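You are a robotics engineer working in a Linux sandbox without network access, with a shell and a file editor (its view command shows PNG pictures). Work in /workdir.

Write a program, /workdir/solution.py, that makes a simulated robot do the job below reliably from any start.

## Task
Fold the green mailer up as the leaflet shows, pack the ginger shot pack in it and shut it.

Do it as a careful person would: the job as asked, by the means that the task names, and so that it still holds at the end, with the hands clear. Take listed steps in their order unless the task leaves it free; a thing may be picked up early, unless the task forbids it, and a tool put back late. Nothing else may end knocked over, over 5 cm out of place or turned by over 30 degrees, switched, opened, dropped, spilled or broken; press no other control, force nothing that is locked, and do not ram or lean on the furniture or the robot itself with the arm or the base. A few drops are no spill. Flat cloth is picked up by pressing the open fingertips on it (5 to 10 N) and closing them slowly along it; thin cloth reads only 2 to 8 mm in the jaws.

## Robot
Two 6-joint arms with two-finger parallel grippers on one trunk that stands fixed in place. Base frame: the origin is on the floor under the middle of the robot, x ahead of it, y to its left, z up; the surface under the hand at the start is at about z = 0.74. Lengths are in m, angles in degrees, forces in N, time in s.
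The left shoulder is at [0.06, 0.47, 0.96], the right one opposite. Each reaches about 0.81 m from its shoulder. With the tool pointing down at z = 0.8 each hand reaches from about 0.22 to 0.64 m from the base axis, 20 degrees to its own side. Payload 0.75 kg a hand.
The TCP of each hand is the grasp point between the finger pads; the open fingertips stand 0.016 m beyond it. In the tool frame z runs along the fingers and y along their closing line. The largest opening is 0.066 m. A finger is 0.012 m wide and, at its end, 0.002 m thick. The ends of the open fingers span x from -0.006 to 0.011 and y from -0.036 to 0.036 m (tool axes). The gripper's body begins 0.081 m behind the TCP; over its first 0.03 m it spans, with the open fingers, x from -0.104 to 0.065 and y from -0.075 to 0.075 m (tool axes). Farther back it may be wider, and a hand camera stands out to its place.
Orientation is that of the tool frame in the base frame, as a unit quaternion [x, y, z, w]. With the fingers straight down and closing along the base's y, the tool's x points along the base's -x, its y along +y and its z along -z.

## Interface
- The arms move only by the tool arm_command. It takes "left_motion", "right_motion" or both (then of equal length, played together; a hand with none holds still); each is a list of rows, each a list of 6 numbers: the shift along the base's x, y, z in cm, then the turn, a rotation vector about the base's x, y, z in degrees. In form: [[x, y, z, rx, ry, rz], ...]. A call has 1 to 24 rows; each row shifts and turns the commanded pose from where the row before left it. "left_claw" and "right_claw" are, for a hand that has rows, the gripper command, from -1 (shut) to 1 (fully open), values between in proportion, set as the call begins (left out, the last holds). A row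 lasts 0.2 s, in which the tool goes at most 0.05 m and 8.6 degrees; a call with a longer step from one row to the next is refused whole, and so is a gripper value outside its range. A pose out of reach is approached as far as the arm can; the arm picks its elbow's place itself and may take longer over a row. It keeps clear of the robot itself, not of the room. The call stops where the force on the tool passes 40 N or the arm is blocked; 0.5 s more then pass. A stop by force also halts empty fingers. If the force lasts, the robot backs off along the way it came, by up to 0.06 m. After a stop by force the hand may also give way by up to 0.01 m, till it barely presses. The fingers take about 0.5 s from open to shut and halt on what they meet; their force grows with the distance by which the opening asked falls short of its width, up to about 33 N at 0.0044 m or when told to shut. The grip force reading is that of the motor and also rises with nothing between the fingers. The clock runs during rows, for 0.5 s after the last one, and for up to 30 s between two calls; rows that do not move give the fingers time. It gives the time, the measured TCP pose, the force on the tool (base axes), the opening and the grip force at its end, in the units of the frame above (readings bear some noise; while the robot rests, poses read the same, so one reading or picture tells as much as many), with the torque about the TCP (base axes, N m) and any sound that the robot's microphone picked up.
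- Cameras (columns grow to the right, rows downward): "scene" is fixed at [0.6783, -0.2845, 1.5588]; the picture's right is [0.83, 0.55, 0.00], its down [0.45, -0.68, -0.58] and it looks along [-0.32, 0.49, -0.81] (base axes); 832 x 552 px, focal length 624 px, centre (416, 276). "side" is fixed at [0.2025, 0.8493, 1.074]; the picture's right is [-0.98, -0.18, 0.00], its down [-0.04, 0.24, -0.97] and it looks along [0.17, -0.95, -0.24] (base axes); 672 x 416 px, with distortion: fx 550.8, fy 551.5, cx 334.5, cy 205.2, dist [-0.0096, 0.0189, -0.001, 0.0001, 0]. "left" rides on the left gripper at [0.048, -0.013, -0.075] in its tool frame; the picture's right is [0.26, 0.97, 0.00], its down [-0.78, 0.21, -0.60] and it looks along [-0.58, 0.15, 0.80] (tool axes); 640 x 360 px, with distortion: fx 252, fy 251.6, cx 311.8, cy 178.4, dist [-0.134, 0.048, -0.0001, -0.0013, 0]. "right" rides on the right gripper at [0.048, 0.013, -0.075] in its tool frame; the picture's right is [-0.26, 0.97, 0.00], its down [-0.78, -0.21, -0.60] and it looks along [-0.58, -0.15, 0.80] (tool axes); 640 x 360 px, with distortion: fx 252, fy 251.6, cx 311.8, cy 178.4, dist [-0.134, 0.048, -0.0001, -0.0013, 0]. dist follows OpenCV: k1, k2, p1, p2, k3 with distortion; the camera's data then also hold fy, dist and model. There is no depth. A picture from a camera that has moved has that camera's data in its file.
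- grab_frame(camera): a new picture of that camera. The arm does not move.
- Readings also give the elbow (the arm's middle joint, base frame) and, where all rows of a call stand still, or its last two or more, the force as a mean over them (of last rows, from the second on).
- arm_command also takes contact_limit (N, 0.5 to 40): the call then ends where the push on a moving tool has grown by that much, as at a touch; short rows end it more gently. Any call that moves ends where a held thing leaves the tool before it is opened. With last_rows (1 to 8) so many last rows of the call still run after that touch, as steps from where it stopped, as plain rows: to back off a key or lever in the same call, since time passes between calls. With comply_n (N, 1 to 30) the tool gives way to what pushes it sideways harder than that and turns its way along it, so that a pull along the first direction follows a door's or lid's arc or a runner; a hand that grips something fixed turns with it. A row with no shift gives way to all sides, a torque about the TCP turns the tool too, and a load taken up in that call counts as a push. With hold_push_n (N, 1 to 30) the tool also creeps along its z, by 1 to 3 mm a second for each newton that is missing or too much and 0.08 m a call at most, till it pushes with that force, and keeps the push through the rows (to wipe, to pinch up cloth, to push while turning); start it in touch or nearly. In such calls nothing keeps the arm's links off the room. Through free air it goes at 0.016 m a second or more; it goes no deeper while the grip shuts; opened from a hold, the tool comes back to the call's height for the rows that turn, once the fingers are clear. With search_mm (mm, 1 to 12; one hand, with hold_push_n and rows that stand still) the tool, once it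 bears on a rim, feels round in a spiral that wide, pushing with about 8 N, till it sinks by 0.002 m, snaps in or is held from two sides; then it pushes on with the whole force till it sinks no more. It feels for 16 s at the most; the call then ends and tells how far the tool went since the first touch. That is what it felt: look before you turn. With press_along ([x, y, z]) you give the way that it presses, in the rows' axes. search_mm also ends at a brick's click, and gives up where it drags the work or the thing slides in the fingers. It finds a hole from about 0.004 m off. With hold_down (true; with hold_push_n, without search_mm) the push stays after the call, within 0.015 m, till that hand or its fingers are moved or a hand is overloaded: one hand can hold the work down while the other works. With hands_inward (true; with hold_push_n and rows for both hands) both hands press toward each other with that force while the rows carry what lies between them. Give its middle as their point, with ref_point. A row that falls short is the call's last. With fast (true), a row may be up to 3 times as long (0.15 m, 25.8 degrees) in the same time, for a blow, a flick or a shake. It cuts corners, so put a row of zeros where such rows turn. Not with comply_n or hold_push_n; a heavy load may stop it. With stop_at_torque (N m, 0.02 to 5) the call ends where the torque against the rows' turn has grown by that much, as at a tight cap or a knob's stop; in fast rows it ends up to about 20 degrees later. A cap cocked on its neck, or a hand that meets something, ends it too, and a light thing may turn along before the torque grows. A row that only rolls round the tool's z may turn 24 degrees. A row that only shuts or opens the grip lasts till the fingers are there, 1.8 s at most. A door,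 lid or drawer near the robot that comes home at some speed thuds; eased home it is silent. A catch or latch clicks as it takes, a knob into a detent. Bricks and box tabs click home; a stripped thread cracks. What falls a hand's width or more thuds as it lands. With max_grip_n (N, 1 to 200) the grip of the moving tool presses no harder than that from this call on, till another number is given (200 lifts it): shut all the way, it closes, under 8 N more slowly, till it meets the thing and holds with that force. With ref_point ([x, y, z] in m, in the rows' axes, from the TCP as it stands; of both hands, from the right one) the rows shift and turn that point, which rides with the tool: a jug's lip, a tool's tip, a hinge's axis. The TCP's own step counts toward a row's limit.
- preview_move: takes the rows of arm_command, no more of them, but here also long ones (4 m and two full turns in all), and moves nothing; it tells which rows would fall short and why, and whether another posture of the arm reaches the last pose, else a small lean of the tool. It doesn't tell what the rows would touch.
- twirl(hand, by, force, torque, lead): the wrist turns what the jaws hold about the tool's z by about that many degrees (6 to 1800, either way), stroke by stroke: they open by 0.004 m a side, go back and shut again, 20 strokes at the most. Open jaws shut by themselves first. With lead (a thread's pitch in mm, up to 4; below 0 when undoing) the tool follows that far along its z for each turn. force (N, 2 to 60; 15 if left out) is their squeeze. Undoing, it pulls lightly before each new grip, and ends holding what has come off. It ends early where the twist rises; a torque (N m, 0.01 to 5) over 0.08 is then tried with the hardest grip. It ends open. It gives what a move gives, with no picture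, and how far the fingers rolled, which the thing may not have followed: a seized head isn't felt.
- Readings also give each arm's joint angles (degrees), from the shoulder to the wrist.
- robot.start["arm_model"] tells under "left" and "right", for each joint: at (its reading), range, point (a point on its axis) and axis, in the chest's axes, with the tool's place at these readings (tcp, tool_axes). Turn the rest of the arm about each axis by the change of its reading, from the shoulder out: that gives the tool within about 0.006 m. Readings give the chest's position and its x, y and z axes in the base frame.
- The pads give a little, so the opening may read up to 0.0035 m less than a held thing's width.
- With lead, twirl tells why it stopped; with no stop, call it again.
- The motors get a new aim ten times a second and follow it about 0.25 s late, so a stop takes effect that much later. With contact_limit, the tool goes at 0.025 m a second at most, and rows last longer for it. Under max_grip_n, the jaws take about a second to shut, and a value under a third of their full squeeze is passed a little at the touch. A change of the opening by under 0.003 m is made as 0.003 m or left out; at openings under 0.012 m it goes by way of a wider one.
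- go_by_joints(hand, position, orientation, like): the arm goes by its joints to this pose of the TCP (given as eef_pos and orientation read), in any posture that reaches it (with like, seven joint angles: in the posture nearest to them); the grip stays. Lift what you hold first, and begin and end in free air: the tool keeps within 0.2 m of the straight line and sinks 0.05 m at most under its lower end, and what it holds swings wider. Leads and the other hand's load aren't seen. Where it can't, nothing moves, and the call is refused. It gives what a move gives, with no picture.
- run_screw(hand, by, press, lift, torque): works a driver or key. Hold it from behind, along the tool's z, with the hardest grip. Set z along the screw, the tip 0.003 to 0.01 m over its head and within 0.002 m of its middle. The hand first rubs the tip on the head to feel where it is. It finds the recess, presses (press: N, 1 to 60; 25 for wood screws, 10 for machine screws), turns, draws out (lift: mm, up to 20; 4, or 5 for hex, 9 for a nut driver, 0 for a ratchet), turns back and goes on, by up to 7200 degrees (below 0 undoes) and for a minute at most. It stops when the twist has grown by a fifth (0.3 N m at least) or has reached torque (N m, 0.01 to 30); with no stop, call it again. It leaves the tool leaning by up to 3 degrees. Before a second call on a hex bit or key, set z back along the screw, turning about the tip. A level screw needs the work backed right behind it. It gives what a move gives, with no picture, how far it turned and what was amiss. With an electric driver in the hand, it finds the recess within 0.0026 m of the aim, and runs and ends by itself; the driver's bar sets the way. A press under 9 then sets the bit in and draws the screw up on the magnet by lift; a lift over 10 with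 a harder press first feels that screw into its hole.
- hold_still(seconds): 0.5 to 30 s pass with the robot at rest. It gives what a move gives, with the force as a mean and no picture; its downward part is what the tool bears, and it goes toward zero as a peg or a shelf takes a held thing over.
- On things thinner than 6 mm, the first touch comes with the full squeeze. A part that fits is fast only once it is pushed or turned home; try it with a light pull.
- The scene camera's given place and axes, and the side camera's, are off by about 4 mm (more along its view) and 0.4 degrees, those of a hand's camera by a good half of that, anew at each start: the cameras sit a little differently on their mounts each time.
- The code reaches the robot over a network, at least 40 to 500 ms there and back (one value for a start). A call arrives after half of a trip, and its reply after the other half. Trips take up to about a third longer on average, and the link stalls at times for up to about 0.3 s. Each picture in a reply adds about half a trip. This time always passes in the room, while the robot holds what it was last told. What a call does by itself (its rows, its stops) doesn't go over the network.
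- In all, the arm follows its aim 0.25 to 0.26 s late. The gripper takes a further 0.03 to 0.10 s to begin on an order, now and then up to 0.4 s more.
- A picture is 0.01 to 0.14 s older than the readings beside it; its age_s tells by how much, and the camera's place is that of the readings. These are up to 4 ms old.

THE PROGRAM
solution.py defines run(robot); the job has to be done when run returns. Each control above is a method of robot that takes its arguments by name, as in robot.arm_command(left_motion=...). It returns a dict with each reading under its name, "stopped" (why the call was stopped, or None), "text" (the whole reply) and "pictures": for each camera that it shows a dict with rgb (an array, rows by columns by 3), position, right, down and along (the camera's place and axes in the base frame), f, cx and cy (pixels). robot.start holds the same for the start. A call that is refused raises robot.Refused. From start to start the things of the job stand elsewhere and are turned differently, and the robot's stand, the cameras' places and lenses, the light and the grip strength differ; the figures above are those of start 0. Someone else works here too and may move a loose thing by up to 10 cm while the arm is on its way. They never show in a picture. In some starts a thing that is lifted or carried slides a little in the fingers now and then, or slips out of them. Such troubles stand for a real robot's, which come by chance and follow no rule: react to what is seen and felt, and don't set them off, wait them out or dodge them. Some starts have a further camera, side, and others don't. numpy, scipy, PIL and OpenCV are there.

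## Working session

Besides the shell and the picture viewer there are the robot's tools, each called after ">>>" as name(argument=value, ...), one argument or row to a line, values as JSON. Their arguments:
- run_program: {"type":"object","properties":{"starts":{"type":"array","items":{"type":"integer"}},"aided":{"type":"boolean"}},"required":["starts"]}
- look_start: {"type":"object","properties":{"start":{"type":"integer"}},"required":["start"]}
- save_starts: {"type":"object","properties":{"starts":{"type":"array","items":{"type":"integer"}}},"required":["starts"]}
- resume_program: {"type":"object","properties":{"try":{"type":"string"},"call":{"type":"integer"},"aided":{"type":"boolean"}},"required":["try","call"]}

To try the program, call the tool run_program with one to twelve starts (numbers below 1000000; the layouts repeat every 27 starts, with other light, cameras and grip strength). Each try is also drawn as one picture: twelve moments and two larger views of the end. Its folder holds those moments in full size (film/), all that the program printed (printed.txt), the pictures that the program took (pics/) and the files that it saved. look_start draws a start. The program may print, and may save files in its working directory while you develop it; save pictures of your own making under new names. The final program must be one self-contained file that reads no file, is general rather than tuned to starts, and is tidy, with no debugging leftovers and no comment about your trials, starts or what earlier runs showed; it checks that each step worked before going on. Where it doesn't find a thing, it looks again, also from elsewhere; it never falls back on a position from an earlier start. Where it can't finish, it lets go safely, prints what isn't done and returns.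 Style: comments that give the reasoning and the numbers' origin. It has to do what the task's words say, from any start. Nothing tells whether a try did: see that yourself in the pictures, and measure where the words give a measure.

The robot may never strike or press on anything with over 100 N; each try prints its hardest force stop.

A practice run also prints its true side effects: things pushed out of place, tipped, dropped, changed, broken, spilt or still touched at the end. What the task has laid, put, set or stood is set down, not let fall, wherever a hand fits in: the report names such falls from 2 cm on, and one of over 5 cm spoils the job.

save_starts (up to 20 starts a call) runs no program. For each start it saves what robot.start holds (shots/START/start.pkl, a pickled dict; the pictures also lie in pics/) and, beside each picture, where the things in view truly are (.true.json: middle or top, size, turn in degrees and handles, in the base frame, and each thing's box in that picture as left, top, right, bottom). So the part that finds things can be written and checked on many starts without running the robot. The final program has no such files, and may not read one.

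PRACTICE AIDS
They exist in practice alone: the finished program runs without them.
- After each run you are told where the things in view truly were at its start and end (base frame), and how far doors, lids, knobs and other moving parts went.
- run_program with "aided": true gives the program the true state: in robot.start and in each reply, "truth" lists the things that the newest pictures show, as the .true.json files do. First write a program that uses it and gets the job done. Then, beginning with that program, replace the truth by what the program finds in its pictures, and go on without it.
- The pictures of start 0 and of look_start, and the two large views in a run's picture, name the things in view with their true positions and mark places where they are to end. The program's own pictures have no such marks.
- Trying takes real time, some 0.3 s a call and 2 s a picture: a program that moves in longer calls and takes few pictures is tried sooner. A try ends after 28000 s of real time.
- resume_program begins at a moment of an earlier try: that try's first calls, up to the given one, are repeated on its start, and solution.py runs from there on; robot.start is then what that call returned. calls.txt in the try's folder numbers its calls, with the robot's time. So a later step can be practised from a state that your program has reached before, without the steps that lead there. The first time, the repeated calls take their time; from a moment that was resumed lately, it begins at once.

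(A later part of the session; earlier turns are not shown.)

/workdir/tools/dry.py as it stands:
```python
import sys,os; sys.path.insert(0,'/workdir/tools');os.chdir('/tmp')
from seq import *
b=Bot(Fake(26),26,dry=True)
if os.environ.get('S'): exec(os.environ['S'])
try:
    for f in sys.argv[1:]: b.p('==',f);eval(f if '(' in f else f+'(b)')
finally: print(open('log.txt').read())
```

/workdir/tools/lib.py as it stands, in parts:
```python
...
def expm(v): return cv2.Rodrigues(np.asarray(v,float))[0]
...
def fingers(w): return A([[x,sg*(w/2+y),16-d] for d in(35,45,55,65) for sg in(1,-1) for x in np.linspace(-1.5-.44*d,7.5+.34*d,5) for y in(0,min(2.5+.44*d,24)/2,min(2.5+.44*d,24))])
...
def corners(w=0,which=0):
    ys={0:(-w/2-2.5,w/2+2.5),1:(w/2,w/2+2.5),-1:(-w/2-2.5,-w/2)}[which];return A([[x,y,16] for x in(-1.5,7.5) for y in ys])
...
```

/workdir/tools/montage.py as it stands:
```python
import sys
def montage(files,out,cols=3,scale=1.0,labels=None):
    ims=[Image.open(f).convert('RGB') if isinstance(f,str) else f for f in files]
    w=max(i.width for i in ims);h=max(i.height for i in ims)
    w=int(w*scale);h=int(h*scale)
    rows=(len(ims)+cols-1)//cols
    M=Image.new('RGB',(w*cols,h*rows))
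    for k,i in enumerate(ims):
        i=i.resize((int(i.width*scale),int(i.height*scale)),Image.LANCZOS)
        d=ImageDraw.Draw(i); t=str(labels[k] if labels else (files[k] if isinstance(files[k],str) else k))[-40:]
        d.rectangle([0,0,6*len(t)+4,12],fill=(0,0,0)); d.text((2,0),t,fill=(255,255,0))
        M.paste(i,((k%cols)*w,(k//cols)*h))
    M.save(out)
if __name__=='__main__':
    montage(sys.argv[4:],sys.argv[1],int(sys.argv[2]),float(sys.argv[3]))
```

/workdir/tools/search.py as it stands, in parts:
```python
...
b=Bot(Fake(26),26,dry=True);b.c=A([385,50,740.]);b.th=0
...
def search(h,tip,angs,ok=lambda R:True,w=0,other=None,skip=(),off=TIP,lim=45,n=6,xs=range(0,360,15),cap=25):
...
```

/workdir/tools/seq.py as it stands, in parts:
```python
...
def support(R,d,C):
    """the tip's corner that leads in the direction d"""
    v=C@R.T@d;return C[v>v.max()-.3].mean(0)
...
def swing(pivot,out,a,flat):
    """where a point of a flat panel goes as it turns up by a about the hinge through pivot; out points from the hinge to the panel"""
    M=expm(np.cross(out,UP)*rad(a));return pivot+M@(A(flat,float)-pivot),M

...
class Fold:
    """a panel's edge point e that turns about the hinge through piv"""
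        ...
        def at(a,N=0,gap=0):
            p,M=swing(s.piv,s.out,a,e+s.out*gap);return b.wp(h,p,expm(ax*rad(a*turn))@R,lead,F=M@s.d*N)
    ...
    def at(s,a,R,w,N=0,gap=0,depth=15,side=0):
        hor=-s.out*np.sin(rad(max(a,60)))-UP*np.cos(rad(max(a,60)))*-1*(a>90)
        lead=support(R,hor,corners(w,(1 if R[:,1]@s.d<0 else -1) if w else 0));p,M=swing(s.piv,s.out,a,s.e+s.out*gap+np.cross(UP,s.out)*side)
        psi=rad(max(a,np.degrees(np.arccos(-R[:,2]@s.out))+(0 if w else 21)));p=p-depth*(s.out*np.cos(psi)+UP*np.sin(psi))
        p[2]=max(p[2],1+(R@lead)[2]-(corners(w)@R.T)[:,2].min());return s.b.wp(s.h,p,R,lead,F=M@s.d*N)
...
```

View /workdir/start0/pics/000_scene.png

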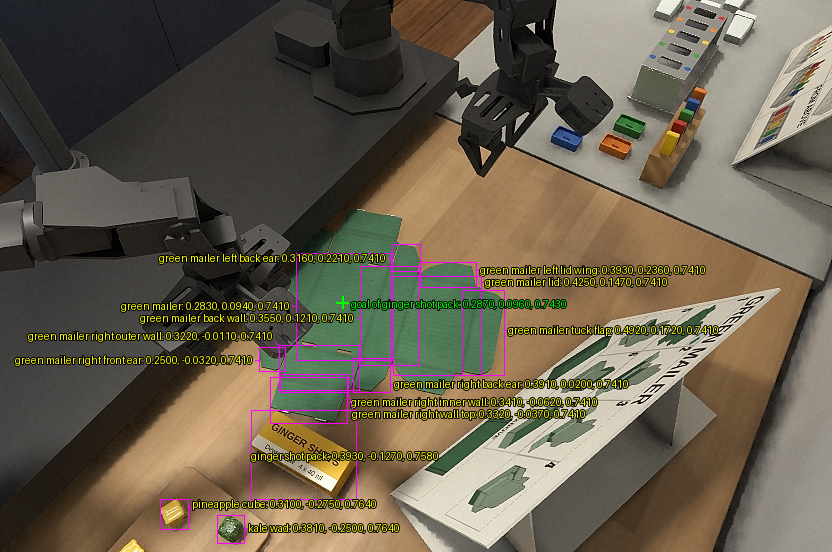

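```bash
cd /workdir; ls view runs/023_start26 runs/022_start26; cat runs/023_start26/log.txt | head -70; cat tools/last.sh; cat tools/flatfit.py tools/common.py
```

```text
runs/022_start26:
calls.txt
film
film.png
log.txt
pics
printed.txt
rec.pkl
solution.py
state_a.pkl
state_b.pkl
state_b2.pkl

runs/023_start26:
calls.txt
film
film.png
log.txt
pics
printed.txt
rec.pkl
solution.py
state_b.pkl
state_b2.pkl
state_c.pkl
state_dL.pkl
state_dR.pkl

view:
a.png
b.png
c.png
35 low l(218,41,109) e(-1.6,0.9,-2.4) F(0,-0,2) | 0,0,2 0 0 back=39
36 edge l(209,40,100) e(-0.9,0.5,-3.7) F(10,-3,-0) | 0,0,2 0 0 
37 70 l(123,43,158) e(0.6,1.3,-3.4) F(8,-4,-0) | 0,0,2 0 1 back=66 lid=4
38 95 l(45,11,168) e(1.9,1.4,-2.5) F(5,-3,-1) | 0,0,2 0 0 back=89 lid=7
39 128 l(-43,-12,131) e(1.5,0.3,-1.3) F(5,-3,0) | 0,0,2 0 0 back=122
40 134 l(-10,-13,70) e(-0.4,-0.1,-0.2) F(-2,3,3) | 0,0,2 0 0 back=131
41 142 l(27,-6,30) e(0.5,-3.7,4.1) F(-2,2,6) | 0,0,2 0 0 back=137 lid=1 bearL=-3 bearR=-3
42 160 l(25,-4,27) e(5.1,-7.8,11.9) F(8,-7,6) | -3,1,2 1 0 back=139 bearL=-6 bearR=-6
43 176 l(21,-2,26) e(12.3,-9.4,19.5) F(9,-6,8) | -6,2,2 2 0 back=142 bearL=-11 bearR=-11
46 140 l(21,-4,35) e(4.2,1.4,-0.7) F(2,2,-2) | -11,3,2 3 0 back=128 bearL=-5 bearR=-5
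47 away l(81,190,108) e(1.0,0.2,-2.1) F(4,-2,-1) | -11,3,2 3 0 back=84
49 unhold r(-30,160,66) e(0.2,-0.9,0.8) F(1,2,-2) | -12,2,1 3 0 
MARK b call 49
50 over l(-19,131,70) e(-0.9,-0.1,-1.2) F(2,-2,-2) r(-18,133,70) e(0.0,1.5,-1.0) F(-2,-6,1) | 0,0,1 0 0 
53 press l(-20,133,3) e(-2.1,2.1,-1.3) F(-3,4,12) r(-20,131,5) e(-2.1,-0.1,0.6) F(-2,-3,11) | 0,0,2 0 0 
54 dragged l(-19,131,4) e(-0.7,0.3,-0.1) F(-5,3,7) r(-19,129,5) e(-0.8,-1.9,1.2) F(2,5,3) | -1,5,2 2 0 
55 up l(-16,130,76) e(2.5,-0.6,4.9) F(1,-0,-2) r(-19,132,71) e(-0.8,1.0,-0.6) F(-0,1,-3) | -1,4,2 2 0 
MARK b2 call 55
57 over r(12,66,72) e(2.0,-0.3,0.3) F(-2,-3,1) | 0,0,2 0 0 back=81
60 hold r(13,67,5) e(2.2,0.9,-0.3) F(1,1,18) | 0,0,1 0 0 
64 near l(-74,40,11) e(0.2,-0.4,0.8) F(-1,2,1) | 0,0,1 0 0 
65 edge l(-68,41,8) e(0.1,0.3,-0.6) F(-8,6,2) | 0,0,1 0 0 
66 seat l(-68,41,8) e(0.2,0.2,-0.7) F(-6,3,9) | 0,0,1 0 0 
  stall 0.2 z -0.6 free 5.4
67 lifted l(-52,44,28) e(3.7,3.0,-1.8) F(-3,2,1) | 2,-0,1 -1 0 
68 down l(-77,41,18) e(-0.6,0.6,0.8) F(2,-4,-2) | 2,-0,1 -1 0 
70 low l(-78,41,11) e(-1.0,0.3,-0.3) F(0,-0,2) | 2,-0,1 -1 0 
71 edge l(-65,41,10) e(-0.6,0.2,-1.4) F(-7,3,2) | 2,-0,1 -2 0 
72 50 l(-48,42,29) e(1.4,0.7,-2.7) F(-0,-0,-2) | 4,-0,1 -3 0 
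73 95 l(-18,37,43) e(0.7,0.4,-0.1) F(-3,3,1) | 4,-0,1 -3 0 
74 45 l(-55,41,34) e(2.5,0.5,-0.5) F(0,-0,2) | 4,-0,1 -3 0 
75 off l(-67,41,78) e(0.5,0.4,-1.5) F(0,-0,-2) | 4,-0,1 -3 0 
  NOTE 76 left hand out of reach, approached as far as the arm can row 4 (row 4: the arm would meet the robot's body; short by 0.004 m and 1.0 degrees)
  NOTE 77 left hand out of reach, approached as far as the arm can row 1 (row 1: the arm would meet the robot's body; short by 0.01 m and 1.0 degrees)
77 low l(-114,37,35) e(3.2,0.7,32.6) F(1,0,1) | 4,-0,1 -3 0 
  NOTE 78 left hand out of reach, approached as far as the arm can row 1 (row 1: the arm would meet the robot's body; short by 0.016 m and 1.0 degrees)
78 edge l(-114,37,34) e(-8.9,0.8,32.5) F(0,0,1) | 4,-0,1 -3 0 
79 90 l(-68,39,71) e(-10.2,2.7,31.7) F(-2,3,1) | 4,-0,1 -3 0 
80 130 l(-42,40,62) e(-9.5,1.4,30.9) F(-1,2,2) | 4,-0,1 -3 0 
81 176 l(-18,44,37) e(-10.4,4.0,29.8) F(-2,3,2) | 4,-0,1 -3 0 
83 100 l(-60,37,72) e(-8.8,0.6,33.3) F(2,-3,-2) | 4,-0,1 -3 0 
84 80 l(-77,37,75) e(-9.9,0.8,32.6) F(2,-4,-2) | 4,-0,1 -3 0 
85 off l(-86,55,122) e(-8.4,-1.2,35.0) F(1,-4,-1) | 4,-0,1 -3 0 
87 unhold r(-11,116,64) e(-1.4,0.1,-0.9) F(3,3,-2) | 2,-2,1 -4 0 
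MARK c call 87
89 over r(-19,160,72) e(-1.4,-1.2,0.1) F(-1,-1,-3) | 2,-2,1 -4 0 
92 hold r(-18,162,5) e(-0.7,0.8,0.2) F(2,1,15) | 2,-2,2 -4 0 
93 over l(84,128,62) e(2.9,4.3,-9.2) F(-4,2,1) | 0,0,2 0 0 
94 low l(76,126,16) e(-4.1,2.2,0.0) F(-1,1,1) | 0,0,2 0 0 
95 45 l(32,128,19) e(-6.8,1.1,2.7) F(2,1,-1) | 1,0,2 0 0 back=83 bearL=38
96 90 l(1,99,16) e(-12.6,-4.8,-0.3) F(-2,4,1) | 1,0,2 0 0 bearL=36
97 125 l(-1,66,13) e(-16.0,-3.3,-2.9) F(-2,3,1) | 1,0,2 0 0 
98 155 l(14,48,12) e(-15.2,-4.9,-3.9) F(-2,3,2) | 1,0,2 0 0 
101 back l(1,109,13) e(-14.9,-3.2,-2.7) F(2,-2,-2) | 1,0,2 0 0 
102 off l(4,116,71) e(3.4,-6.3,5.1) F(2,-3,-2) | 1,0,2 0 0 
103 over l(-76,123,77) e(2.1,-0.9,6.1) F(2,-3,-1) | 1,0,2 0 0 
104 low l(-83,129,16) e(-5.1,5.4,-0.1) F(0,-1,2) | 1,0,2 0 0 
105 45 l(-28,119,14) e(2.2,0.8,-1.6) F(-2,2,1) | 1,0,2 0 0 
106 90 l(-11,101,12) e(2.2,1.7,-3.5) F(-2,2,2) | 1,0,2 0 0 
107 125 l(-8,79,11) e(2.0,0.7,-5.0) F(-2,3,1) | 1,0,2 0 0 
108 160 l(-20,56,10) e(2.2,0.8,-6.4) F(-2,4,1) | 1,0,2 0 0 
111 back l(-14,107,12) e(1.5,2.4,-4.2) F(2,-3,-3) | 1,0,2 0 0 
112 off l(-26,112,68) e(4.2,-2.8,2.4) F(4,-2,-2) | 1,0,2 0 0 
114 unhold r(-7,161,74) e(0.9,1.1,-0.6) F(0,0,-2) | -1,-3,2 0 0 
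MARK dL call 114
116 over l(-19,165,71) e(-1.7,4.4,-0.6) F(0,0,2) | -1,-3,2 0 0 
119 hold l(-22,163,4) e(-4.4,2.6,-0.9) F(-6,4,18) | -1,-3,2 0 0 
120 over r(81,124,70) e(0.7,0.4,-1.3) F(-4,-2,1) | 0,0,2 0 0 
121 low r(82,125,17) e(1.1,1.3,0.6) F(-3,-1,2) | 0,0,2 0 0 
122 45 r(49,134,21) e(9.5,7.3,4.5) F(-2,-13,7) | -1,-0,3 0 1 back=99 outerL=-4 topL=3 bearR=16 wingR=17
#!/bin/bash
# show the newest run's log and a montage of its pictures
d=$(ls -dt /workdir/runs/*/ | head -1); echo $d; cut -c1-260 $d/log.txt | tail -${1:-80}; tail -5 $d/printed.txt | cut -c1-300
f=$(ls $d/pics/*.png | grep -v /000_ | tail -${2:-12}); [ -n "$f" ] && python3 /workdir/tools/montage.py /workdir/view/a.png ${3:-3} ${4:-0.75} $f
import numpy as np, cv2
from scipy.optimize import least_squares
from scipy.ndimage import map_coordinates, distance_transform_edt
from scipy.spatial.transform import Rotation as Rot
from model import *
RES=.25;X0,Y0=-200,-300
def make_sdf():
    im=np.zeros((int(560/RES),int(600/RES)),np.uint8)
    for k,v in PANELS.items():
        P=(np.array(v[3])-[X0,Y0])/RES;cv2.fillPoly(im,[np.round(P[:,::-1]*16).astype(np.int32)],1,cv2.LINE_8,4)
    for sx in(1,-1):
        for sy in(1,-1):
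            P=(np.array([(16.5,78.7),(38.5,78.7),(38.5,84),(16.5,84)])*[sx,sy]-[X0,Y0])/RES;cv2.fillPoly(im,[np.round(P[:,::-1]*16).astype(np.int32)],0,cv2.LINE_8,4)
    return (distance_transform_edt(im==0)-distance_transform_edt(im==1))*RES
SDF=make_sdf()
def sdf(P): return map_coordinates(SDF,((P[:,:2]-[X0,Y0])/RES).T,order=1,mode='nearest')
def edges(rgb,step=2):
    f=cv2.GaussianBlur(rgb.astype(np.float32),(0,0),.8)
    g=(f[...,1]-f[...,0])/(f[...,1]+f[...,0]+12)
    cs,_=cv2.findContours((g>.02).astype(np.uint8),cv2.RETR_LIST,cv2.CHAIN_APPROX_NONE)
    P=np.vstack([c[::step,0] for c in cs if len(c)>25]).astype(float)
    gs=cv2.GaussianBlur(g,(0,0),1.2);gx=cv2.Sobel(gs,cv2.CV_32F,1,0);gy=cv2.Sobel(gs,cv2.CV_32F,0,1)
    i=P[:,1].astype(int),P[:,0].astype(int);n=np.c_[gx[i],gy[i]];n/=np.linalg.norm(n,axis=1)[:,None]+1e-9
    t=np.arange(-4,4.1,.5);S=P[:,None]+n[:,None]*t[None,:,None]
    v=map_coordinates(g,[S[...,1],S[...,0]],order=1,mode='nearest')
    lo=v[:,:3].mean(1);hi=v[:,-3:].mean(1)
    ok=(lo<-.08)&(hi>.08)&(P>4).all(1)&(P[:,0]<rgb.shape[1]-5)&(P[:,1]<rgb.shape[0]-5)
    w=np.clip((v-lo[:,None])/(hi-lo+1e-9)[:,None],0,1);off=4.25-w.sum(1)*.5
    return (P+n*off[:,None])[ok],n[ok]
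def rays(cam,uv):
    K=np.array([[cam['f'],0,cam['cx']],[0,cam.get('fy',cam['f']),cam['cy']],[0,0,1]])
    x=cv2.undistortPointsIter(uv[:,None].astype(float)+OFF,K,np.array(cam.get('dist',np.zeros(5)),float),None,None,(3,30,1e-8))[:,0]
    return np.c_[x,np.ones(len(x))]
OFF=0.5
def camRt(cam): return Rot.from_matrix(np.column_stack([cam['right'],cam['down'],cam['along']])).as_matrix(),np.array(cam['position'])
def fitcam(cam,c,th,ztop=.743):
    uv,n=edges(cam['rgb']);r=rays(cam,uv);R0,t0=camRt(cam);B=rodr((0,0,1),th);c=np.r_[c[:2],ztop]
    def pts(x):
        R=Rot.from_rotvec(x[3:]).as_matrix()@R0;t=t0+x[:3];d=r@R.T;s=(ztop-t[2])/np.minimum(d[:,2],-1e-3)
        return (t+d*s[:,None]-c)@B*1000,s
    x=np.zeros(6)
    for gate,sc in((30,5),(12,2),(5,1),(3,.6)):
        P,s=pts(x);ok=np.abs(sdf(P))<gate;w=(.15/s)[ok]
        f=lambda x:np.r_[sdf(pts(x)[0][ok])*w,x[:3]/.01*sc,x[3:]/.06*sc]
        o=least_squares(f,x,loss='soft_l1' if gate>10 else 'cauchy',f_scale=sc,x_scale=[.01]*3+[.05]*3);x=o.x
    cov=np.linalg.inv(o.jac.T@o.jac)*.25
    return Rot.from_rotvec(x[3:]).as_matrix()@R0,t0+x[:3],ok.sum(),np.sqrt(np.mean(o.fun[:-6]**2)),cov,pts(x)[0][ok]
import numpy as np, cv2, json, glob, pickle
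def truth(s):
    T={}
    for f in glob.glob(f'/workdir/shots/{s}/pics/*.true.json'):
        for t in json.load(open(f))['things']: T.setdefault(t['name'],t)
    return T
def start(s): return pickle.load(open(f'/workdir/shots/{s}/start.pkl','rb'))
def project(cam,P):
    d=np.asarray(P,float)-np.asarray(cam['position'])
    x=d@np.asarray(cam['right']);y=d@np.asarray(cam['down']);z=d@np.asarray(cam['along'])
    x=x/z;y=y/z
    if 'dist' in cam:
        k1,k2,p1,p2,k3=cam['dist'];r2=x*x+y*y;k=1+k1*r2+k2*r2*r2+k3*r2**3
        x,y=x*k+2*p1*x*y+p2*(r2+2*x*x),y*k+p1*(r2+2*y*y)+2*p2*x*y
    return np.stack([cam['f']*x+cam['cx'],cam.get('fy',cam['f'])*y+cam['cy']],-1)
FLAT={'':(0,0),' back wall':(76.5,0),' front wall':(-76.5,0),' lid':(151.5,0),' tuck flap':(222.9,0)}
for n,sg in(('left',1),('right',-1)):
    FLAT.update({f' {n} back ear':(75.2,107.5*sg),f' {n} front ear':(-75.2,107.5*sg),f' {n} inner wall':(0,166.6*sg),f' {n} lid wing':(152.8,94.1*sg),f' {n} outer wall':(0,112.4*sg),f' {n} wall top':(0,139.8*sg)})
def flat_pose(T):
    A=[];B=[]
    for k,v in FLAT.items():
        if 'green mailer'+k in T: A.append(np.array(v)/1000);B.append(T['green mailer'+k]['centre'][:2])
    A=np.array(A);B=np.array(B);a=A-A.mean(0);b=B-B.mean(0)
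    th=np.arctan2((a[:,0]*b[:,1]-a[:,1]*b[:,0]).sum(),(a*b).sum())
    R=np.array([[np.cos(th),-np.sin(th)],[np.sin(th),np.cos(th)]])
    return B.mean(0)-R@A.mean(0),th
```

```bash
cd /workdir; python3 tools/dry.py "drag(b,(342,100),30)" back_wall front_wall back_wall2 "drag(b,(400,40),0)" "ears(b,L)" "ears(b,R_)" 2>&1 | grep -v "^None" | cut -c1-130
```

```text
== drag(b,(342,100),30)
over l r 14 table 128 hands 86 reach 533 wrist 37 minx 999 l:innerL* 99 r:innerR* 99 8 37 -36 6 39 -11
press l r 2 table 61 hands 86 reach 432 wrist 26 minx 251 l:innerL* 32 r:innerR* 32 12 26 -41 8 29 -12
dragged l r 12 table 61 hands 86 reach 529 wrist 15 minx 183 l:topL* 32 r:innerR* 32 -24 15 38 17 50 -53
up l r 6 table 66 hands 86 reach 532 wrist 16 minx 183 l:innerL* 37 r:innerR* 37 -15 29 28 15 58 -51
== back_wall
over r 8 table 109 hands 146 reach 524 wrist 22 minx 296 l:bearL* 189 r:base* 90 8 22 -1
hold r 4 table 42 hands 164 reach 485 wrist 14 minx 228 l:bearL* 189 r:base* 23 10 14 -4
near l 3 table 59 hands 123 reach 404 wrist 29 minx 369 l:wingL* 32 r:base* 23 17 29 -24
edge l 4 table 57 hands 118 reach 401 wrist 29 minx 365 l:wingL* 29 r:base* 23 18 29 -24
seat l 2 table 57 hands 118 reach 400 wrist 29 minx 365 l:wingL* 29 r:base* 23 18 29 -24
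  stall -0.0 z 0.0 free 5.5
lifted l 16 table 61 hands 70 reach 398 wrist 23 minx 358 l:wingL* 29 r:base* 23 -23 23 18
down l 5 table 79 hands 77 reach 395 wrist 23 minx 365 l:wingL* 30 r:base* 23 9 27 -16
low l 4 table 58 hands 124 reach 407 wrist 30 minx 375 l:wingL* 23 r:base* 23 17 30 -25
edge l 4 table 58 hands 118 reach 404 wrist 29 minx 365 l:wingL* 19 r:base* 23 17 29 -24
30 l 7 table 66 hands 96 reach 399 wrist 30 minx 366 l:wingL* 15 r:base* 23 13 34 -17
60 l 8 table 116 hands 67 reach 391 wrist 35 minx 384 l:tuck* 10 r:base* 23 11 40 -17
92 l 10 table 162 hands 59 reach 374 wrist 40 minx 999 l:tuck* 8 r:base* 23 11 41 -25
60 l 10 table 160 hands 60 reach 377 wrist 40 minx 999 l:tuck* 8 r:base* 23 10 40 -17
40 l 7 table 136 hands 73 reach 395 wrist 38 minx 999 l:tuck* 11 r:base* 23 11 38 -14
off l 5 table 138 hands 101 reach 385 wrist 37 minx 999 l:tuck* 26 r:base* 23 14 37 -22
unhold r 15 table 45 hands 127 reach 488 wrist 14 minx 228 l:wingL* 62 r:base* 25 1 45 57
MARK a call 0
== front_wall
over l 14 table 94 hands 64 reach 394 wrist 38 minx 336 l:tuck 25 r:front* 107 46 38 29
hold l 4 table 27 hands 78 reach 393 wrist 32 minx 297 l:wingL 1 r:front* 107 58 32 14
near r 3 table 63 hands 47 reach 496 wrist 39 minx 203 l:wingL 1 r:front* 35 3 40 125
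edge r 5 table 61 hands 41 reach 501 wrist 40 minx 209 l:wingL 1 r:front* 32 3 41 124
seat r 2 table 61 hands 41 reach 501 wrist 41 minx 213 l:wingL 1 r:front* 32 3 41 124
  stall -0.0 z 0.0 free 7.5
lifted r 9 table 63 hands 10 reach 569 wrist 42 minx 214 l:wingL 1 r:front* 29 13 73 118
down r 6 table 74 hands 11 reach 564 wrist 48 minx 213 l:wingL 1 r:front* 34 7 48 121
low r 4 table 63 hands 52 reach 483 wrist 34 minx 205 l:wingL 1 r:front* 25 3 34 125
edge r 4 table 60 hands 41 reach 492 wrist 35 minx 208 l:wingL 1 r:front* 17 3 35 124
50 r 5 table 64 hands 33 reach 503 wrist 36 minx 217 l:wingL 1 r:front* 16 4 39 122
88 r 5 table 84 hands 17 reach 523 wrist 40 minx 242 l:wingL 1 r:front* 16 7 43 118
42 r 6 table 82 hands 21 reach 519 wrist 38 minx 221 l:wingL 1 r:front* 24 4 38 123
off r 4 table 93 hands 49 reach 493 wrist 39 minx 239 l:wingL 1 r:front* 35 3 43 124
low r 4 table 77 hands 82 reach 453 wrist 28 minx 187 l:wingL 1 r:front* 30 8 28 121
edge r 5 table 69 hands 72 reach 459 wrist 28 minx 189 l:wingL 1 r:front* 19 9 28 120
90 r 6 table 72 hands 52 reach 479 wrist 29 minx 198 l:wingL 1 r:front* 19 14 30 113
130 r 6 table 71 hands 33 reach 497 wrist 30 minx 233 l:wingL 1 r:front* 21 18 31 108
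150 r 3 table 60 hands 26 reach 504 wrist 31 minx 248 l:wingL 1 r:front* 26 20 31 106
100 r 7 table 65 hands 28 reach 502 wrist 30 minx 235 l:wingL 1 r:front* 21 15 30 112
80 r 3 table 85 hands 52 reach 481 wrist 30 minx 228 l:wingL 1 r:front* 25 12 30 115
off r 4 table 97 hands 68 reach 469 wrist 31 minx 250 l:wingL 1 r:front* 36 12 34 114
unhold l 13 table 30 hands 94 reach 393 wrist 32 minx 265 l:lid 1 r:front* 71 55 37 9
MARK b call 0
== back_wall2
over r 19 table 117 hands 204 reach 533 wrist 61 minx 405 l:wingL 76 r:fearR* 88 30 64 -70
hold r 5 table 50 hands 203 reach 531 wrist 58 minx 354 l:wingL 76 r:innerR* 27 32 58 -74
low l 4 table 154 hands 195 reach 506 wrist 64 minx 999 l:tuck* 25 r:innerR* 27 19 64 8
edge l 4 table 146 hands 186 reach 499 wrist 62 minx 999 l:tuck* 15 r:innerR* 27 19 62 8
70 l 15 table 151 hands 166 reach 494 wrist 63 minx 999 l:tuck* 14 r:innerR* 27 24 76 36
95 l 12 table 199 hands 116 reach 485 wrist 76 minx 999 l:tuck* 13 r:wingR 18 27 76 54
126 l 12 table 183 hands 67 reach 480 wrist 58 minx 999 l:tuck* 15 r:wingR 18 17 58 68
131 l 8 table 121 hands 47 reach 446 wrist 51 minx 349 l:tuck* 20 r:innerR* 27 20 51 60
136 l 6 table 76 hands 46 reach 445 wrist 48 minx 313 l:lid* 23 r:innerR* 27 22 48 52
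152 l 3 table 70 hands 57 reach 442 wrist 43 minx 302 l:lid* 26 r:innerR* 27 19 43 56
136 l 3 table 72 hands 57 reach 445 wrist 45 minx 306 l:lid* 24 r:innerR* 27 22 48 52
away l 19 table 76 hands 63 reach 481 wrist 48 minx 334 l:lid* 30 r:wingR 18 20 48 34
unhold r 9 table 52 hands 248 reach 532 wrist 58 minx 356 l:wingL* 72 r:wingR 24 30 64 -70
MARK c call 0
== drag(b,(400,40),0)
over l r 14 table 111 hands 86 reach 532 wrist 29 minx 389 l:tuck 23 r:tuck 29 -15 29 28 15 58 -51
press l r 2 table 61 hands 86 reach 529 wrist 15 minx 183 l:lid 17 r:lid 17 -24 15 38 17 50 -53
dragged l r 11 table 61 hands 86 reach 520 wrist 16 minx 192 l:fearL* 11 r:wingR 1 9 30 -36 11 33 -24
up l r 6 table 66 hands 86 reach 457 wrist 31 minx 300 l:lid 18 r:lid 18 6 40 -32 10 42 -22
== ears(b,L)
over r 8 table 120 hands 142 reach 456 wrist 42 minx 383 l:tuck 64 r:tuck 26 26 43 -6
hold r 4 table 53 hands 188 reach 435 wrist 34 minx 328 l:tuck 64 r:wingR 16 31 34 -12
over l 4 table 110 hands 178 reach 443 wrist 32 minx 388 l:tuck 5 r:wingR 16 -23 32 -122
low l 4 table 60 hands 164 reach 450 wrist 27 minx 325 l:wingL 1 r:wingR 16 -27 27 -116
45 l 8 table 60 hands 164 reach 444 wrist 24 minx 276 l:wingL 0 r:wingR 16 -36 24 -104
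90 l 9 table 60 hands 138 reach 414 wrist 24 minx 249 l:wingL 10 r:wingR 16 -38 26 -96
125 l 5 table 60 hands 111 reach 435 wrist 27 minx 248 l:bearL* 18 r:wingR 16 -36 29 -97
150 l 5 table 60 hands 97 reach 452 wrist 30 minx 253 l:lid 17 r:wingR 16 -34 31 -100
back l 5 table 60 hands 108 reach 439 wrist 25 minx 249 l:bearL* 18 r:wingR 16 -39 25 -97
off l 4 table 72 hands 154 reach 401 wrist 25 minx 255 l:wingL 31 r:wingR 16 -33 28 -103
over l 4 table 114 hands 179 reach 381 wrist 31 minx 299 l:fearL* 54 r:wingR 16 -9 38 -111
low l 4 table 74 hands 175 reach 374 wrist 31 minx 254 l:fearL* 14 r:wingR 16 -11 31 -108
45 l 6 table 74 hands 159 reach 404 wrist 31 minx 262 l:fearL* 9 r:wingR 16 -9 34 -114
90 l 5 table 74 hands 134 reach 431 wrist 35 minx 299 l:fearL* 5 r:wingR 16 -9 38 -114
125 l 5 table 74 hands 114 reach 448 wrist 38 minx 313 l:fearL* 5 r:wingR 16 -9 40 -112
152 l 5 table 74 hands 100 reach 456 wrist 41 minx 306 l:fearL* 2 r:wingR 16 -9 41 -110
back l 4 table 74 hands 110 reach 451 wrist 37 minx 308 l:fearL* 5 r:wingR 16 -9 37 -114
off l 4 table 87 hands 148 reach 419 wrist 38 minx 305 l:fearL* 19 r:wingR 16 -8 41 -115
unhold r 8 table 55 hands 187 reach 439 wrist 35 minx 328 l:tuck 40 r:wingR 17 26 43 -6
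MARK dL call 0
== ears(b,R_)
over l 7 table 120 hands 174 reach 407 wrist 43 minx 383 l:tuck 42 r:tuck 64 21 43 -17
hold l 4 table 53 hands 188 reach 397 wrist 35 minx 328 l:wingL 16 r:tuck 64 28 35 -25
over r 4 table 110 hands 178 reach 488 wrist 37 minx 388 l:wingL 16 r:tuck 5 -17 38 -116
low r 4 table 60 hands 164 reach 497 wrist 34 minx 325 l:wingL 16 r:wingR 1 -19 34 -112
45 r 8 table 60 hands 164 reach 492 wrist 30 minx 276 l:wingL 16 r:wingR 0 -25 30 -102
90 r 9 table 60 hands 138 reach 470 wrist 30 minx 249 l:wingL 16 r:wingR 10 -26 33 -97
125 r 5 table 60 hands 111 reach 493 wrist 34 minx 248 l:wingL 16 r:bearR* 18 -25 37 -98
150 r 5 table 60 hands 97 reach 510 wrist 37 minx 253 l:wingL 16 r:lid 17 -23 39 -100
back r 5 table 60 hands 108 reach 497 wrist 31 minx 249 l:wingL 16 r:bearR* 18 -27 31 -97
off r 4 table 72 hands 154 reach 456 wrist 32 minx 255 l:wingL 16 r:wingR 31 -25 34 -100
over r 4 table 114 hands 179 reach 435 wrist 36 minx 299 l:wingL 16 r:fearR* 54 -3 42 -104
low r 4 table 74 hands 175 reach 431 wrist 36 minx 254 l:wingL 16 r:fearR* 14 -5 36 -102
45 r 6 table 74 hands 159 reach 458 wrist 37 minx 262 l:wingL 16 r:fearR* 9 -3 40 -107
90 r 5 table 74 hands 134 reach 486 wrist 41 minx 299 l:wingL 16 r:fearR* 5 -3 44 -108
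125 r 5 table 74 hands 114 reach 504 wrist 45 minx 313 l:wingL 16 r:fearR* 5 -3 47 -107
152 r 5 table 74 hands 100 reach 513 wrist 47 minx 306 l:wingL 16 r:fearR* 2 -3 49 -105
back r 4 table 74 hands 110 reach 507 wrist 43 minx 308 l:wingL 16 r:fearR* 5 -3 43 -108
off r 4 table 87 hands 148 reach 473 wrist 43 minx 305 l:wingL 16 r:fearR* 19 -2 46 -108
unhold l 8 table 55 hands 187 reach 401 wrist 35 minx 328 l:wingL 17 r:tuck 40 21 44 -16
MARK dR call 0
```

```bash
cd /workdir; cat > /tmp/s1.py <<'E'
import sys; sys.path.insert(0,'/workdir/tools')
from search import *
b.c=A([350,100,740.]);b.th=30
f=Fold(b,R_,'front',(-52.5,0),180,(-100.3,45),0)
O=[]
def add(wp,w):
    p,R=b.Bx(*wp[:2]);O.append(np.vstack([BODY,fingers(w)])@R.T+p)
for a in(30,60,88): add(f.at(a,ori(-15,12,270),66,depth=14),66)
for a in(100,150): add(f.at(a,ori(-18,20,270),0,depth=8),0)
R=ori(-12,8,270);C=corners(66,1 if R[:,1]@f.d<0 else -1);lead=support(R,f.d,C)
for a in(0,35):
    p,M=swing(f.piv,f.out,a,f.e);add(b.wp(R_,p,expm(np.cross(f.out,UP)*rad(a*.35))@R,lead),66)
O=np.vstack(O)
for tip in([28,10,3],[20,0,3],[30,30,3],[10,10,3],[30,-10,3]):
    print(tip);search(L,tip,[{'back':33},{'back':43},{'back':40,'front':90},{'back':40,'front':150}],other=O,n=4)
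E
python3 /tmp/s1.py
```

```text
[28, 10, 3]
  [10,35,30] c15 J(85 22 -164); [0,25,225] c14 J(24 15 94); [0,25,240] c13 J(25 15 109); [0,20,270] c12 J(10 22 154)
[20, 0, 3]
  [10,35,30] c13 J(84 21 -161); [10,40,60] c11 J(104 24 -152); [0,25,270] c9 J(20 15 145); [5,20,255] c7 J(20 26 129)
[30, 30, 3]
  [0,20,225] c22 J(13 20 105); [5,30,15] c22 J(71 16 -164); [5,30,30] c20 J(70 16 -149); [-5,20,240] c17 J(-6 17 140)
[10, 10, 3]
  [15,35,30] c14 J(84 27 -161); [5,30,240] c13 J(67 15 67); [5,30,225] c13 J(67 15 53); [5,20,270] c12 J(21 24 144)
[30, -10, 3]
  [0,25,210] c8 J(19 17 85); [0,25,255] c8 J(19 17 130); [0,25,270] c7 J(19 17 145); [0,40,345] c7 J(-228 16 106)
```

```bash
cd /workdir; cat tools/layouts.py | head -30; python3 tools/layouts.py 2>&1 | head -32
```

```text
import sys; sys.path.insert(0,'/workdir/tools')
from common import *
from model import *
def top(s,px=.0035):
    st=start(s);cam=st['pictures']['scene'];T=truth(s);c,th=flat_pose(T)
    xs=np.arange(.85,.05,-px);ys=np.arange(.55,-.55,-px);X,Y=np.meshgrid(xs,ys,indexing='ij')
    uv=project(cam,np.stack([X,Y,X*0+.74],-1)).astype(np.float32);im=cv2.remap(cam['rgb'],uv[...,0],uv[...,1],cv2.INTER_AREA)[...,::-1].copy()
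    f=lambda P:np.c_[(.55-P[:,1])/px,(.85-P[:,0])/px].round().astype(np.int32)
    R=rodr((0,0,1),th)
    for k,P in polys({}).items(): cv2.polylines(im,[f(P@R.T/1000+np.r_[c,0])],True,(255,255,0),1)
    for f_ in glob.glob(f'/workdir/shots/{s}/pics/*.true.json'):
      for t in json.load(open(f_))['things']:
        if 'mailer' in t['name'] and 'leaf' not in t['name'] or 'size' not in t or 'centre' not in t: continue
        P=np.array([[1,1,0],[1,-1,0],[-1,-1,0],[-1,1,0]])*np.array(t['size'])/2@rodr((0,0,1),np.radians(t['yaw'])).T+t['centre'];cv2.polylines(im,[f(P)],True,(0,0,255) if 'ginger shot pack'==t['name'] else (255,0,255),1)
    cv2.drawMarker(im,tuple(f(np.array([[.33,0]]))[0].tolist()),(255,255,255),0,8)
    cv2.putText(im,str(s),(3,14),0,.5,(255,255,255),1);return im
I=[top(s) for s in range(27)];I+=[I[0]*0]*3
cv2.imwrite('/workdir/view/a.png',np.vstack([np.hstack(I[i:i+5]) for i in range(0,30,5)]))
```

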